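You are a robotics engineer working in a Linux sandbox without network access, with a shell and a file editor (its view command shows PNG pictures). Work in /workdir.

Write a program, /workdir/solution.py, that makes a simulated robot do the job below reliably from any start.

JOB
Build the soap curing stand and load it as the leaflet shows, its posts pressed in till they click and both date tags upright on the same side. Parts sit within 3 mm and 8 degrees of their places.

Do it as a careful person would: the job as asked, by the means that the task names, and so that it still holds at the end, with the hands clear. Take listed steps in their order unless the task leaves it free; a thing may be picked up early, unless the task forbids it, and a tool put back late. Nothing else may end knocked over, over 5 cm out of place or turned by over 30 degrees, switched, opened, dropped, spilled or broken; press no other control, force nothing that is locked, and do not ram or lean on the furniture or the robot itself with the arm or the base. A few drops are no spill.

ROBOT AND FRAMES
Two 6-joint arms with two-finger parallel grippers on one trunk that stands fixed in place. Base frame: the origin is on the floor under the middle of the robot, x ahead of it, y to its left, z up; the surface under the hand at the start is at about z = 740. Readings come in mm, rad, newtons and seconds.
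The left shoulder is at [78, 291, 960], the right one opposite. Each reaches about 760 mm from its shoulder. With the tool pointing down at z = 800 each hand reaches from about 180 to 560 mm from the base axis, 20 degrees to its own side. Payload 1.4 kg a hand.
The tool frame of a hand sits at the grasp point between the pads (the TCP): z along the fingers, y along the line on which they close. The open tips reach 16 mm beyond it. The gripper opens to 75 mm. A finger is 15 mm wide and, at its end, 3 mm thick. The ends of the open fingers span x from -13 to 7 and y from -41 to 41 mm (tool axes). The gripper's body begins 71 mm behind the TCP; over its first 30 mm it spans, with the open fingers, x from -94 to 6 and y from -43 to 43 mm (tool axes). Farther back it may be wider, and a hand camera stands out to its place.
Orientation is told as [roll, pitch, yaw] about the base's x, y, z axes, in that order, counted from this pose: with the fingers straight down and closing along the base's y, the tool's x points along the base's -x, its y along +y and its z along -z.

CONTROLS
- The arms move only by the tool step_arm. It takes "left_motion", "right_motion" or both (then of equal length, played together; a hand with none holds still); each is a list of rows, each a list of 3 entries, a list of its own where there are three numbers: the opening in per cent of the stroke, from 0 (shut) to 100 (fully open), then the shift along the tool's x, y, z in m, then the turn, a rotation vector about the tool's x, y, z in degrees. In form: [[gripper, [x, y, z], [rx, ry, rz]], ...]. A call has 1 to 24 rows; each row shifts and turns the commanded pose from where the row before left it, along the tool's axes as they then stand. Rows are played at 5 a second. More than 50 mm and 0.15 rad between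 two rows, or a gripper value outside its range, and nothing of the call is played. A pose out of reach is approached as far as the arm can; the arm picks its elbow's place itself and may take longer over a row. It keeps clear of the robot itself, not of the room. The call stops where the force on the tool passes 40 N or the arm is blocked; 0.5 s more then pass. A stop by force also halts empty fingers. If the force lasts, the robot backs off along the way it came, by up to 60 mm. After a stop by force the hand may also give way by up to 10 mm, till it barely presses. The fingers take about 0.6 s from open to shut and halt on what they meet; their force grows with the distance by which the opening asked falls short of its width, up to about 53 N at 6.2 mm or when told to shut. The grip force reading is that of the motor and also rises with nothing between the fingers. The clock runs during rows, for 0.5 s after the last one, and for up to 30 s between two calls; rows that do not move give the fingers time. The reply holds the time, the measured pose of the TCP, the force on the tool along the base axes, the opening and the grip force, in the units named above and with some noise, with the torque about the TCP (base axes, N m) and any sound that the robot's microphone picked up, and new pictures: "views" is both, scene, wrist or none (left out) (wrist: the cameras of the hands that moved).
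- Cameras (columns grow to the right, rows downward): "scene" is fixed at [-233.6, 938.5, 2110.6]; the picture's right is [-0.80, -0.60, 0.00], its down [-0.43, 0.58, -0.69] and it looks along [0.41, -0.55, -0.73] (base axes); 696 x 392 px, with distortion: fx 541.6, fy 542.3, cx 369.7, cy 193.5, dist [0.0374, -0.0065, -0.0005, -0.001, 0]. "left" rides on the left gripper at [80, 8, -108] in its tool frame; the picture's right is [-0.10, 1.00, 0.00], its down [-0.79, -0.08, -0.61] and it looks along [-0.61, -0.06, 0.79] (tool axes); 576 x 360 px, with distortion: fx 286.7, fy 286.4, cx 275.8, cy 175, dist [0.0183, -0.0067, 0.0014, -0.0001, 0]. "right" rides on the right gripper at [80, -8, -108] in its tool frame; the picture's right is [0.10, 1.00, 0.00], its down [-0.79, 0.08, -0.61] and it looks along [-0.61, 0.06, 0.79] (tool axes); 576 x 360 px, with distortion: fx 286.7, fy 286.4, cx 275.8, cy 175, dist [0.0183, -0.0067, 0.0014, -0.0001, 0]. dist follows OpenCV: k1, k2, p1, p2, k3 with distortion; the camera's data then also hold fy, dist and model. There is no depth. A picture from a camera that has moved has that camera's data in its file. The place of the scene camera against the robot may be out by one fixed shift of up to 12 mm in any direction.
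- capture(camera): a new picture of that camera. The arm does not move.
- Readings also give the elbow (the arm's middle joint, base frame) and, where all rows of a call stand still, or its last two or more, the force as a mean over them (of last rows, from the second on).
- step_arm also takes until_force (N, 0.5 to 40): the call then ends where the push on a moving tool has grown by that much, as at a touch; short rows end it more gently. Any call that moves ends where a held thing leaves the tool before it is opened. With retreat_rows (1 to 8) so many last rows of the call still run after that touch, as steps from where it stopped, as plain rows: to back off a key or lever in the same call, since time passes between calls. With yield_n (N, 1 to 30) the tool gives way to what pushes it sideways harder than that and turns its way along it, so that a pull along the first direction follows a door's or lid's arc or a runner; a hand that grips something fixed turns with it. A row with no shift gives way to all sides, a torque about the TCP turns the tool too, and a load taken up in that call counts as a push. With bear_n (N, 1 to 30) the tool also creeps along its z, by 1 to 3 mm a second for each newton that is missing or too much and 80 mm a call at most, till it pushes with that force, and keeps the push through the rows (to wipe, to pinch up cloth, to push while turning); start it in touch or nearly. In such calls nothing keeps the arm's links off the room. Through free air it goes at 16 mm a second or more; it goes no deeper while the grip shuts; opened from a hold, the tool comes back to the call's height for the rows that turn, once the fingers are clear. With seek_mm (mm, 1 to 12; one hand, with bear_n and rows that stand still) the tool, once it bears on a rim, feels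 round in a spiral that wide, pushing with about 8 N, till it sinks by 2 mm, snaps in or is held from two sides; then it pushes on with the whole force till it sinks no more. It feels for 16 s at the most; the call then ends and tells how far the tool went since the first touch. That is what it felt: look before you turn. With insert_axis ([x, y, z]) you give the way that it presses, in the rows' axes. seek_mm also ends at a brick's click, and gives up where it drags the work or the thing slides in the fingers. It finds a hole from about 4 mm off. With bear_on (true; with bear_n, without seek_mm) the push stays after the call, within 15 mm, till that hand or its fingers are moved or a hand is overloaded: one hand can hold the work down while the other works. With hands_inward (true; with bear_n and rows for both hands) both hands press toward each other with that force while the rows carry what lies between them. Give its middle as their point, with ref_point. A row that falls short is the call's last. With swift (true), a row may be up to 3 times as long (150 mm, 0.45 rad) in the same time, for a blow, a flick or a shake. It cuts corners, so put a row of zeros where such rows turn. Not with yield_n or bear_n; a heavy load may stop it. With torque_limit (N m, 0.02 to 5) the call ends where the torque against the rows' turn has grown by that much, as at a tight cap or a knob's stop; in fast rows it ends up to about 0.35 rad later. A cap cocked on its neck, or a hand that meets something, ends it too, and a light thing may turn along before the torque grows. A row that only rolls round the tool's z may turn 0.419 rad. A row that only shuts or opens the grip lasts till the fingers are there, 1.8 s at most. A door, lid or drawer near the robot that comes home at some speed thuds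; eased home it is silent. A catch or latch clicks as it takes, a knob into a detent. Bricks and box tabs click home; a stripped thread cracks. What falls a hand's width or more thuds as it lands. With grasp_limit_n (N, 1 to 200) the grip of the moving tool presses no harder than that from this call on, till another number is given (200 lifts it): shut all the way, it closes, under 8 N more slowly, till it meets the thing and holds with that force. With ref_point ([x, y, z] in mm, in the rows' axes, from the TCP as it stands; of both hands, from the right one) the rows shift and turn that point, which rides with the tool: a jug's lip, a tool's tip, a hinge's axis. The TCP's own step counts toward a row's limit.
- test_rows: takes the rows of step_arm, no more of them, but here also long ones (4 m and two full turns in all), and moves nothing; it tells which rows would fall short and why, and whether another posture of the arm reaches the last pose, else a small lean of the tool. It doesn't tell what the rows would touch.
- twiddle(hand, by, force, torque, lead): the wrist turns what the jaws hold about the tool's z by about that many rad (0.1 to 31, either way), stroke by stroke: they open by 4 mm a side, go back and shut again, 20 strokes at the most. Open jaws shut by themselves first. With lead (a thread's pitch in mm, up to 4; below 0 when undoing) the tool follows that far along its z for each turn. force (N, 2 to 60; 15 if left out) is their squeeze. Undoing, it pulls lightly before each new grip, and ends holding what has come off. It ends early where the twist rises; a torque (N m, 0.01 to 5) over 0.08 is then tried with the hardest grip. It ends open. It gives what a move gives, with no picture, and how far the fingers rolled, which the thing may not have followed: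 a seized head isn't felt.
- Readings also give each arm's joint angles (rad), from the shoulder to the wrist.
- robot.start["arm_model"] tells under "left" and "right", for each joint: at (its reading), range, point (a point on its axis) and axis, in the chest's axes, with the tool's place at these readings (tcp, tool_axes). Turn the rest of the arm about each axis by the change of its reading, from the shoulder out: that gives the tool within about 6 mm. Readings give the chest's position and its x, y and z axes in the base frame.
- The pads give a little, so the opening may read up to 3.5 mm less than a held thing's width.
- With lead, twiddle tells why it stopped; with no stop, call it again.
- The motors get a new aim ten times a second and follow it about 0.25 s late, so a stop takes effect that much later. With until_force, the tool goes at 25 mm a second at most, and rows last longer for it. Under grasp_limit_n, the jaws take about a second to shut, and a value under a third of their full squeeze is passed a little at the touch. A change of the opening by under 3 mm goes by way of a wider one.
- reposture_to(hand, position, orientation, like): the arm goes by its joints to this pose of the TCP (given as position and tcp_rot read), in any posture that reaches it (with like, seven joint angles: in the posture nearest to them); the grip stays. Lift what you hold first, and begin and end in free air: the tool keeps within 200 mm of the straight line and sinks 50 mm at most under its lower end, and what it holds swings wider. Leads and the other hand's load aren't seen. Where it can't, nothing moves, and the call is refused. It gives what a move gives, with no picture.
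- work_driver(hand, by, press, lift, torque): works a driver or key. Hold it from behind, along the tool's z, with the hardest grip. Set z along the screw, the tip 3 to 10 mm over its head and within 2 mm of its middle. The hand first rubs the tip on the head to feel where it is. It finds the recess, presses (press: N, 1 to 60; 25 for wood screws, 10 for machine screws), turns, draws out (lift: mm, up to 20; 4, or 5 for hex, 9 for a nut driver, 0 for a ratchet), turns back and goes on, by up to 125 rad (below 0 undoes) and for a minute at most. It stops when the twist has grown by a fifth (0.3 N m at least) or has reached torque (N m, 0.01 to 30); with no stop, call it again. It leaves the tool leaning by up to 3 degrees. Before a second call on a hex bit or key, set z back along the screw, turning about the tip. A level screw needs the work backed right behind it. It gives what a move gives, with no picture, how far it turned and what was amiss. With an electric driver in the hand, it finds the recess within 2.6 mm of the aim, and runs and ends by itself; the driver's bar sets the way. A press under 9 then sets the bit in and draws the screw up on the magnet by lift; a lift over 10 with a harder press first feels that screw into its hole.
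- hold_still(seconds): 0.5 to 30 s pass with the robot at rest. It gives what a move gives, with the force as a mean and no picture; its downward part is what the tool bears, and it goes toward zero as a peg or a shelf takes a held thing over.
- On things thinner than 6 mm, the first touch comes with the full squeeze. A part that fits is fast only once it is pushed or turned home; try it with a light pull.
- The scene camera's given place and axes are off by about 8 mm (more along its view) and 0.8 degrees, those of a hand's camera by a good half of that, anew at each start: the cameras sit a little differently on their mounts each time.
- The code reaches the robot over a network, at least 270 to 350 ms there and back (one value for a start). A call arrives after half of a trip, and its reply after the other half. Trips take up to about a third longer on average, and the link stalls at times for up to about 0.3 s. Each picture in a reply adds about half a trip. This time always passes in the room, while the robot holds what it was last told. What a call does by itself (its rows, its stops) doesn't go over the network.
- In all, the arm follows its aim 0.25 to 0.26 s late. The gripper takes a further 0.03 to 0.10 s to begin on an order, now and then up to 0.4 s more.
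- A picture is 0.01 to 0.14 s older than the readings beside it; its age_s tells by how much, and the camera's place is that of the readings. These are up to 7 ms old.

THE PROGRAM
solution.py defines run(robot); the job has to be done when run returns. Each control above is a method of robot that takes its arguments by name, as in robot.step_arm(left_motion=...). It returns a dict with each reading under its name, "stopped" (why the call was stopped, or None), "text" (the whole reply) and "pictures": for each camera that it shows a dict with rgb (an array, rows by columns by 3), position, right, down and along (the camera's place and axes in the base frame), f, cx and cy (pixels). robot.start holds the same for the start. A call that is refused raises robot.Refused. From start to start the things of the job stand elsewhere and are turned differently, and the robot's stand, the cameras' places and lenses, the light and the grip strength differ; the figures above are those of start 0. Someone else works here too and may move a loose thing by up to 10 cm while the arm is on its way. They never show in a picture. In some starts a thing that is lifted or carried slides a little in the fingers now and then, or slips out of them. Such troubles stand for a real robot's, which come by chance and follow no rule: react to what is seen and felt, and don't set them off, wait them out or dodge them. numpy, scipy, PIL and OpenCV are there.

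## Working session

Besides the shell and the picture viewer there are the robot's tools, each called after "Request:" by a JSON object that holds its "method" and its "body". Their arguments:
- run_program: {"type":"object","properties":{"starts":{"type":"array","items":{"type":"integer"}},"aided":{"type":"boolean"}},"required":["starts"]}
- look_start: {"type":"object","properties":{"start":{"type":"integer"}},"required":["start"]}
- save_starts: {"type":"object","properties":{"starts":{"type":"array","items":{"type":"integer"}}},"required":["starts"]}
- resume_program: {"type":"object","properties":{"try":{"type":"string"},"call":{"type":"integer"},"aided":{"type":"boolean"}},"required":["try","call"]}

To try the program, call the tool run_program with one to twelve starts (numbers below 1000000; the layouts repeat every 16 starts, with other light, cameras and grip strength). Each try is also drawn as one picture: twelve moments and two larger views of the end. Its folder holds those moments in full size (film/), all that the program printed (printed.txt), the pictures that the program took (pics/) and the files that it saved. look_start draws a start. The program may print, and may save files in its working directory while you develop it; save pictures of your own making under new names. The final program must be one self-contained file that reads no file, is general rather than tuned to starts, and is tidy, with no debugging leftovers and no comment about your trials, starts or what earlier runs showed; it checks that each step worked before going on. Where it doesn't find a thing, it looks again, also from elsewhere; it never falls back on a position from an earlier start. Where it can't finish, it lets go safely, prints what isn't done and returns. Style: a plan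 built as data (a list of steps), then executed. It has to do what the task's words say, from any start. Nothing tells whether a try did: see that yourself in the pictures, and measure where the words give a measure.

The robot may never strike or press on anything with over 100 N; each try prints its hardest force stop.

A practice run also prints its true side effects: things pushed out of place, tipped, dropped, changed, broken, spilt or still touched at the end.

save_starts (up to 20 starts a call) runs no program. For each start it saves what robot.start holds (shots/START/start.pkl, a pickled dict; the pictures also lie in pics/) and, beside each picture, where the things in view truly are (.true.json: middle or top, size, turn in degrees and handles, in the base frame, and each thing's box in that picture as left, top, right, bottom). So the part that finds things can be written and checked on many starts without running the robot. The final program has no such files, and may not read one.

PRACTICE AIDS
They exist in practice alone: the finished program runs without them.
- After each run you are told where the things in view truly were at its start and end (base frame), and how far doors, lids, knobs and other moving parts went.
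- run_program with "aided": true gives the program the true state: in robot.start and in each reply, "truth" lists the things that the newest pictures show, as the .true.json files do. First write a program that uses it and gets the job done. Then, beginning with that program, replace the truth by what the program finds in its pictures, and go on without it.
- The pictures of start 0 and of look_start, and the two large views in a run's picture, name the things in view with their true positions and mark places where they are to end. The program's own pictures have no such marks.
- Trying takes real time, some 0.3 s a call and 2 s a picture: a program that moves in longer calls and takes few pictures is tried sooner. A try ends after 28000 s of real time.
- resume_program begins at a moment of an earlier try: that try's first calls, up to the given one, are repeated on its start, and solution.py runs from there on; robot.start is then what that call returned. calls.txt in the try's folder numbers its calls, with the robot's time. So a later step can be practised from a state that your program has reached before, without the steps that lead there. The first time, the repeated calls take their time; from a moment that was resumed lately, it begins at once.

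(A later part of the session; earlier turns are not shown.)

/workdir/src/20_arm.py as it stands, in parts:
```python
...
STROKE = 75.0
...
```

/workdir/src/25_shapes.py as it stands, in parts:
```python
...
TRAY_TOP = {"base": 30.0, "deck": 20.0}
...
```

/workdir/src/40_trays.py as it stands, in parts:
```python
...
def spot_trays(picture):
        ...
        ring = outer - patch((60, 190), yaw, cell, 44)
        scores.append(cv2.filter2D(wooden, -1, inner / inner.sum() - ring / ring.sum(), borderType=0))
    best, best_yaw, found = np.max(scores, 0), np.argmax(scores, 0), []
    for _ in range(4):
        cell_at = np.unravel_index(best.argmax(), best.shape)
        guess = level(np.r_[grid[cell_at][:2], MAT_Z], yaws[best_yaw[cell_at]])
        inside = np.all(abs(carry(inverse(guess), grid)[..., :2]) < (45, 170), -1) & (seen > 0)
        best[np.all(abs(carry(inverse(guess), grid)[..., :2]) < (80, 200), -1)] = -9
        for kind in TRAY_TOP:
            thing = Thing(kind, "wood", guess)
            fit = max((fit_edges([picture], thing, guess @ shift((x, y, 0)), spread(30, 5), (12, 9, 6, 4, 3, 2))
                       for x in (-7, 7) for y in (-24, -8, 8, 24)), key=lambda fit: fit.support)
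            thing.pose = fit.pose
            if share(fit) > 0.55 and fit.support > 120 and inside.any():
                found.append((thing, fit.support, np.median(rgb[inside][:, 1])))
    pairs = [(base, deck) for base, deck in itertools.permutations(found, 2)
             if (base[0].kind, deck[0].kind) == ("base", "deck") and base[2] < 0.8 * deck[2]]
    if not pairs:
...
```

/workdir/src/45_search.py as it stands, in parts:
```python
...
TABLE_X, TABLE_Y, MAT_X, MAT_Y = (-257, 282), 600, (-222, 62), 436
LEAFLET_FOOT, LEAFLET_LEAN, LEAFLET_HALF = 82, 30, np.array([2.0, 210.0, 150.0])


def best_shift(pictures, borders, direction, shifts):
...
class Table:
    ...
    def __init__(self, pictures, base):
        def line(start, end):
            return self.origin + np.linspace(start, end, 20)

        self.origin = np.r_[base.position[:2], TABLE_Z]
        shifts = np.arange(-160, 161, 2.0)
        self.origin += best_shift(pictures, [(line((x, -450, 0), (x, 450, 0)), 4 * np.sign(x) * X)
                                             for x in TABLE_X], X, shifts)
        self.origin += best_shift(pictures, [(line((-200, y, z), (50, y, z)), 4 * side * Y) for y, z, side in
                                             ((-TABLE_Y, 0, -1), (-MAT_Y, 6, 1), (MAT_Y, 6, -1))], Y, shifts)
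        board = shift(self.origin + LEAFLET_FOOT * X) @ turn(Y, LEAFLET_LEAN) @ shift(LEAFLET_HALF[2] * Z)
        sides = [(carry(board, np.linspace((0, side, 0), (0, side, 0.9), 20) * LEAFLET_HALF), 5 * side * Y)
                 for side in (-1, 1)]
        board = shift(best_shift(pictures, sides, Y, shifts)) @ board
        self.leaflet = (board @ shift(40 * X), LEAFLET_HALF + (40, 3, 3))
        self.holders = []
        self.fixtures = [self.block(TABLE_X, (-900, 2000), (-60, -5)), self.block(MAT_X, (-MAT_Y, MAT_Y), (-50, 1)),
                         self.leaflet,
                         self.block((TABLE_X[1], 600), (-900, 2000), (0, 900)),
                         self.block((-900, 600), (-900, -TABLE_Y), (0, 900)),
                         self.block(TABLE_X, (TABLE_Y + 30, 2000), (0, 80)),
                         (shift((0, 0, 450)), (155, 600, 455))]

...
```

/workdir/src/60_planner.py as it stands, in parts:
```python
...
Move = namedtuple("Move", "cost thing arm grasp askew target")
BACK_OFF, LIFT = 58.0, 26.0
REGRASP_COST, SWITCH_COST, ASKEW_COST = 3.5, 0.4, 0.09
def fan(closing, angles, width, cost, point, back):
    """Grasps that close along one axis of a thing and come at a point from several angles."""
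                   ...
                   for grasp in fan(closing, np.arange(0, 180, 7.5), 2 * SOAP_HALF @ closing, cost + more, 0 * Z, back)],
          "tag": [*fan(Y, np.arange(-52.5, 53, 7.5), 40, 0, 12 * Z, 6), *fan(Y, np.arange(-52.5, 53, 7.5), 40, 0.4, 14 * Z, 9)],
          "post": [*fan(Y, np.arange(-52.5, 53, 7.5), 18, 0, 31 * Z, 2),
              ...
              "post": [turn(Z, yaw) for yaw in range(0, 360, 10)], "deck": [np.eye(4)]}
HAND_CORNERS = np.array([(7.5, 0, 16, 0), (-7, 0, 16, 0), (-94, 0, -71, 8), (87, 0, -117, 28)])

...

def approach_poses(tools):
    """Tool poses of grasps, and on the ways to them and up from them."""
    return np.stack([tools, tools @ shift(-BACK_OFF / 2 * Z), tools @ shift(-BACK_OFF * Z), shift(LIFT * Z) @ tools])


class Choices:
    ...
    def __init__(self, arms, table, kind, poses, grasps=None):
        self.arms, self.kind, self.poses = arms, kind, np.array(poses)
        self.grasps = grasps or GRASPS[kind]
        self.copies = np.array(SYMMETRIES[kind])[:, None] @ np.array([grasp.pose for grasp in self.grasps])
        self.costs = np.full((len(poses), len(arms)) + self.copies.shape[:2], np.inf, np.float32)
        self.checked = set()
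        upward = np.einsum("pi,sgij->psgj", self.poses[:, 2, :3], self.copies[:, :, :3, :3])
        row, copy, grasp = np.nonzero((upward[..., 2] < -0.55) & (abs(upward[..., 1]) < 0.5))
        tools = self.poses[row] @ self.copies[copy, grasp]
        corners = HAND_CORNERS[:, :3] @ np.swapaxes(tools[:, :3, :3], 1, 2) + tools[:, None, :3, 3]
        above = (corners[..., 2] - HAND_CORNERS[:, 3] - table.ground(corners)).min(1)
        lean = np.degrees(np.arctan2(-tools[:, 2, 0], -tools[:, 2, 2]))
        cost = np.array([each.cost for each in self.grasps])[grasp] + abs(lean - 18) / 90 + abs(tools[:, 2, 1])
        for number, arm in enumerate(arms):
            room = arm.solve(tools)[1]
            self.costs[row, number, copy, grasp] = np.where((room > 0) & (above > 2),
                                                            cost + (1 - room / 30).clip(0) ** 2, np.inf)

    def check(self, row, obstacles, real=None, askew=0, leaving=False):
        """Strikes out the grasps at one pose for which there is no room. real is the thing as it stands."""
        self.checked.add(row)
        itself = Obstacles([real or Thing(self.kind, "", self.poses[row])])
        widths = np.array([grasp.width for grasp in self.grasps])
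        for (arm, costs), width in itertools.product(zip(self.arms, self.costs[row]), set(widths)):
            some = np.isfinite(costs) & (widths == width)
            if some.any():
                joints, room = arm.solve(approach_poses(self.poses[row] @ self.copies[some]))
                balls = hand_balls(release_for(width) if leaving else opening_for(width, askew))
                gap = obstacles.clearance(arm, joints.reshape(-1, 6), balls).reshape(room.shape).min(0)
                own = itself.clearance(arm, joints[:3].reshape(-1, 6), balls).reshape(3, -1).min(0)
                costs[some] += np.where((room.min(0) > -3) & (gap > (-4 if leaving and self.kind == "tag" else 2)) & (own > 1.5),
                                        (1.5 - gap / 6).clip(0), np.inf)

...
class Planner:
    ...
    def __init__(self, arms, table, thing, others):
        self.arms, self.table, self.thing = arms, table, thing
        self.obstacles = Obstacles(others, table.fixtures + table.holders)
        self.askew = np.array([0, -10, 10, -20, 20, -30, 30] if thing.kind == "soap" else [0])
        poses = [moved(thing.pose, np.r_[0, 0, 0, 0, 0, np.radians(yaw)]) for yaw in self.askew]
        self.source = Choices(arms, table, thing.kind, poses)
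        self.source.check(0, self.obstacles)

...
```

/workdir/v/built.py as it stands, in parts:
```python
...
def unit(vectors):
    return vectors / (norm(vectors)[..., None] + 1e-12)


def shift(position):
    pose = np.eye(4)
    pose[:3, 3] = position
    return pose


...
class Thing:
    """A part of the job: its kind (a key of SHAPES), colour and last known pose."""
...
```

View /workdir/v/a.png

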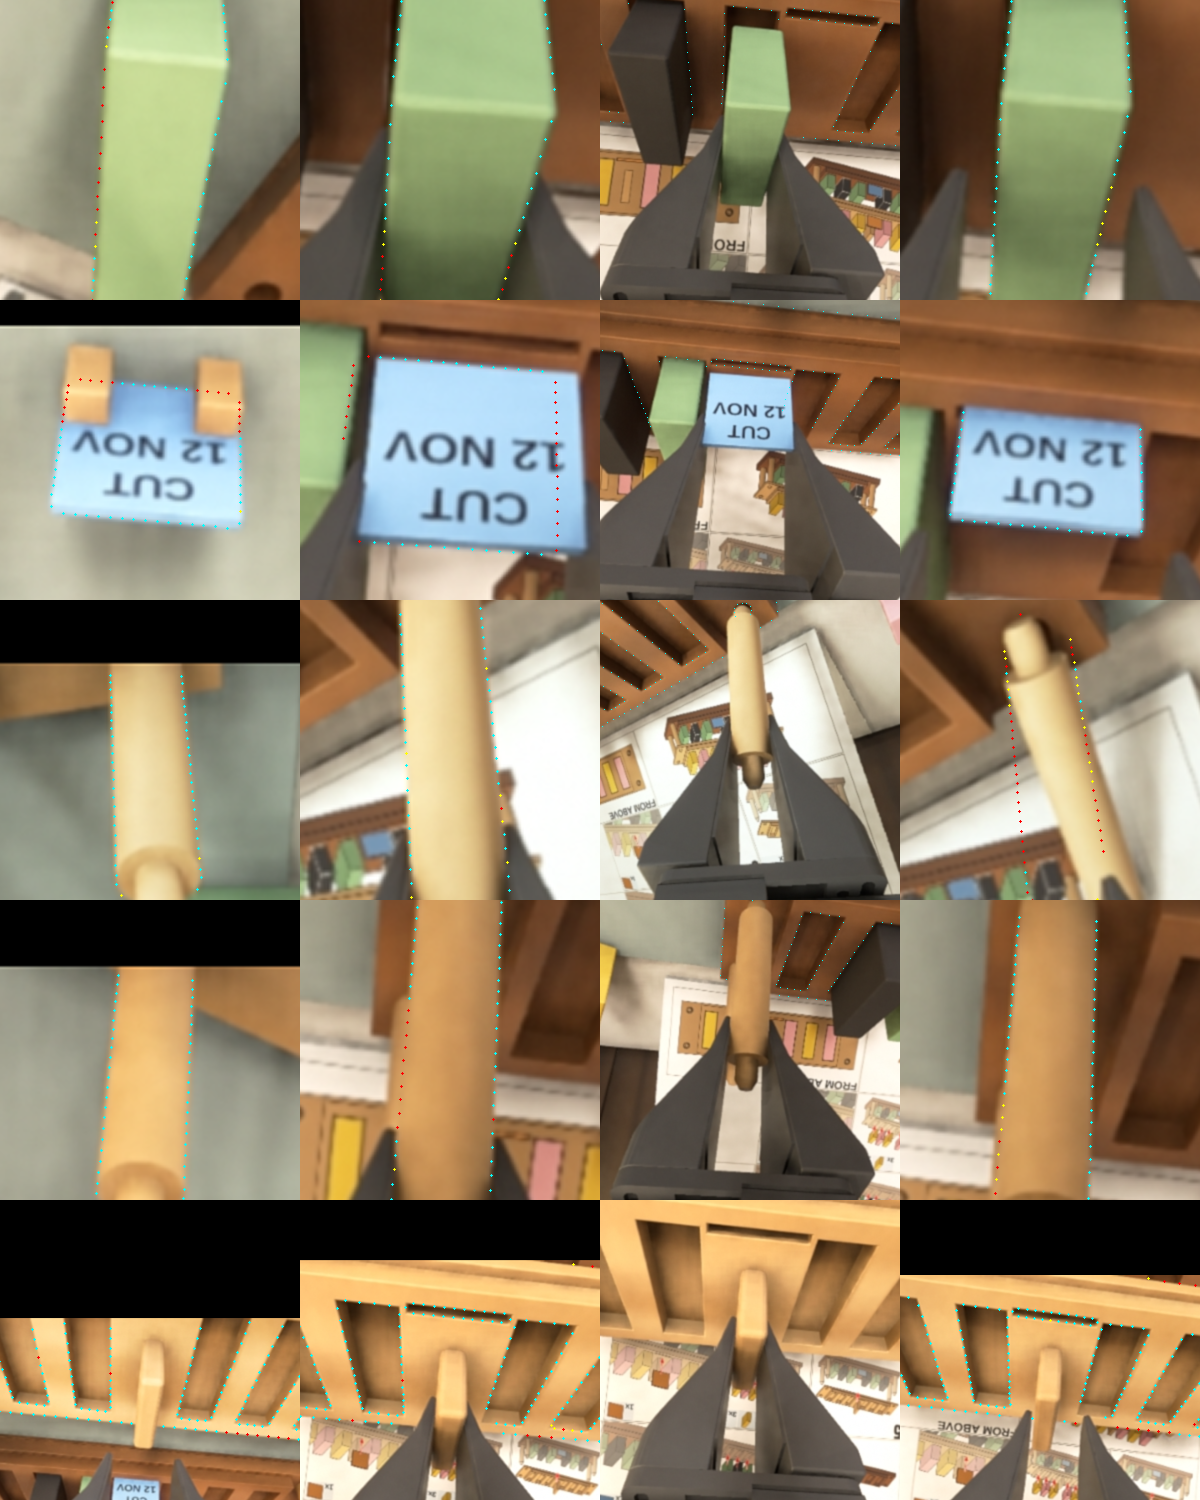

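```bash
cd /workdir; python - <<'E'
p='src/45_search.py';s=open(p).read()
s=s.replace("(shift((0, 0, 450)), (155, 600, 455))]","PLATFORM]")
s=s.replace("LEAFLET_FOOT, LEAFLET_LEAN, LEAFLET_HALF = 82, 30, np.array([2.0, 210.0, 150.0])\n","LEAFLET_FOOT, LEAFLET_LEAN, LEAFLET_HALF = 82, 30, np.array([2.0, 210.0, 150.0])\nPLATFORM = (shift((35, 0, 860)), (120, 428, 30))\n")
if not s.endswith('\n'): s+='\n'
open(p,'w').write(s)
p='src/40_trays.py';s=open(p).read()
s=s.replace('''        for kind in TRAY_TOP:
            thing = Thing(kind, "wood", guess)''','''        for kind, colour in (("base", "brown"), ("deck", "wood")):
            thing = Thing(kind, colour, guess)''')
open(p,'w').write(s)
p='src/60_planner.py';s=open(p).read()
s=s.replace('''def approach_poses(tools):
    """Tool poses of grasps, and on the ways to them and up from them."""
    return np.stack([tools, tools @ shift(-BACK_OFF / 2 * Z), tools @ shift(-BACK_OFF * Z), shift(LIFT * Z) @ tools])
''','''def backed(tools, distance):
    """Tool poses moved back and up from grasps."""
    tools = tools.copy()
    tools[..., :3, 3] += distance * unit(Z - tools[..., :3, 2])
    return tools


def approach_poses(tools, back=BACK_OFF):
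    """Tool poses of grasps, and on the ways to them and up from them."""
    return np.stack([tools, backed(tools, back / 2), backed(tools, back), shift(LIFT * Z) @ tools])
''')
s=s.replace("approach_poses(self.poses[row] @ self.copies[some]))","approach_poses(self.poses[row] @ self.copies[some],\n                                                        RETREAT if leaving else BACK_OFF))")
s=s.replace("BACK_OFF, LIFT = 58.0, 26.0","BACK_OFF, RETREAT, LIFT = 58.0, 36.0, 26.0")
s=s.replace("upward[..., 2] < -0.55","upward[..., 2] < -0.48").replace("(87, 0, -117, 28)])","(87, 0, -117, 23)])")
s=s.replace('''"tag": [*fan(Y, np.arange(-52.5, 53, 7.5), 40, 0, 12 * Z, 6), *fan(Y, np.arange(-52.5, 53, 7.5), 40, 0.4, 14 * Z, 9)]''','''"tag": [*fan(Y, np.arange(-52.5, 53, 3.75), 40, 0, 12 * Z, 6)]''')
s=s.replace("[0, -10, 10, -20, 20, -30, 30]","[0, -10, 10, -20, 20, -30, 30, -40, 40]")
s=s.replace('''        for (arm, costs), width in''','''        self.costs[row, ..., widths > (30 if askew else STROKE)] = np.inf
        for (arm, costs), width in''')
s=s.replace("abs(lean - 18) / 90 + abs(tools[:, 2, 1])","abs(lean - 18) / 90 + abs(tools[:, 2, 1]) + (abs(lean) > 56)")
open(p,'w').write(s)
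E
(timeout 560 python dev/t9.py 0 1 2 3 4 5 6 7 > v/o1.txt 2>&1 &  timeout 560 python dev/t9.py 8 9 10 11 12 13 14 15 > v/o2.txt 2>&1; wait); cat v/o1.txt v/o2.txt
```

```text
0 moves 19 cpu 23 [clay s l[368 386] w22 l22>22 a-10 h1 c1.6] [charco r[ 725 -335] w22 l52>52 a-10 h1 c3.4]
1 moves 19 cpu 17 [clay s r[ 621 -434] w22 l45>45 a20 h1 c3.0] [charco r[ 737 -332] w22 l52>52 a-40 h1 c5.7] [honey  r[ 613 -253] w22 l37>37 a-40 h1 c4.7]
2 moves 22 cpu 25 [charco r[ 683 -514] w70 l45>45 a0 h1 c3.7] [clay s l[641  50] w70 l44>-45 a0 h2 c7.7] [clay s r[ 628 -638] w70 l44>-45 a0 h2 c6.5] [rose s l[623 177] w70 l37>-44 a0 h2 c6.1]
3 moves 19 cpu 19 [blue t r[ 348 -422] w40 l26>26 a0 h1 c3.1] [rose s l[575 434] w22 l37>37 a10 h1 c3.0] [orange r[ 348 -332] w40 l33>33 a0 h1 c3.2]
4 moves 20 cpu 14 [charco l[718 162] w22 l52>52 a40 h1 c5.0] [honey  r[ 635 -477] w22 l52>52 a-10 h1 c2.7] [rose s l[588 332] w70 l22>22 a0 h2 c5.9]
5 moves 20 cpu 22 [clay s l[474 300] w22 l52>52 a0 h1 c2.8] [rose s l[630 329] w70 l42>-45 a0 h1 c3.7] [rose s l[493 233] w22 l15>15 a0 h2 c3.8]
6 moves 19 cpu 30 [clay s r[445 171] w22 l30>30 a10 h1 c2.1] [rose s l[641 149] w70 l36>37 a0 h1 c2.7] [rose s r[585  99] w70 l43>-45 a0 h1 c5.5]
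7 moves 20 cpu 30 [rose s l[565 146] w22 l22>22 a0 h2 c4.0]
8 moves 22 cpu 17 [clay s l[613 188] w22 l38>37 a0 h2 c4.8] [charco r[ 484 -586] w50 l14>15 a0 h3 c10.8] [charco r[ 464 -632] w70 l-37>52 a0 h2 c6.3] [rose s r[485 242] w22 l52>52 a10 h1 c2.5] [rose s l[703 198] w22 l52>52 a40 h1 c5.8] [orange r[ 398 -382] w40 l22>22 a0 h1 c2.6]
9 moves 21 cpu 18 [clay s r[592 152] w22 l52>52 a20 h1 c4.2] [charco r[ 400 -538] w50 l14>14 a0 h3 c11.4] [charco r[ 479 -417] w70 l52>-37 a0 h2 c6.9] 
   STUCK [('clay soap', array([ 687., -484.,  751.]))]
 [deck r[436 -94] w50 l0>0 a0 h2 c5.6] [rose s l[603 241] w22 l45>45 a-20 h1 c3.2] [orange r[ 398 -332] w40 l26>26 a0 h1 c2.8]
10 moves 20 cpu 18 [clay s l[475 343] w22 l30>30 a-10 h1 c2.8] [blue t r[ 398 -372] w40 l37>37 a0 h1 c2.8] [honey  r[ 661 -427] w22 l52>52 a30 h1 c4.3] [rose s l[625 214] w70 l45>45 a0 h2 c6.6]
11 moves 19 cpu 27 [blue t r[ 298 -372] w40 l11>11 a0 h1 c2.6] [orange r[ 298 -282] w40 l11>11 a0 h1 c2.6]
12 moves 23 cpu 18 [clay s l[422 333] w22 l53>52 a0 h1 c2.8] [charco l[498 308] w22 l14>15 a0 h2 c4.3] [clay s r[ 665 -439] w22 l44>45 a40 h1 c5.2] [rose s l[568 332] w22 l51>52 a30 h1 c4.6] [rose s l[544  85] w22 l29>29 a0 h2 c4.5] [honey  r[ 624 -639] w50 l51>-37 a0 h3 c12.8] [honey  r[ 524 -502] w22 l45>-45 a0 h2 c4.9]
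13 moves 20 cpu 29 [charco l[545 389] w50 l14>15 a0 h2 c7.5] [charco l[484 258] w70 l-37>52 a0 h1 c3.0] [blue t r[ 298 -422] w40 l11>11 a0 h1 c2.6] [honey  r[ 671 -340] w22 l52>52 a-30 h1 c5.0]
14 moves 19 cpu 27 [honey  r[ 367 -491] w70 l43>-45 a0 h1 c3.5] [honey  r[ 665 -306] w22 l52>52 a20 h1 c3.8]
15 moves 18 cpu 23 [clay s l[591 204] w22 l52>52 a10 h1 c3.4] 
   STUCK [('charcoal soap', array([ 702., -618.,  765.]))]
 [rose s r[640  67] w22 l52>52 a20 h1 c3.7] [rose s l[466 242] w70 l-29>60 a0 h1 c4.5]
```

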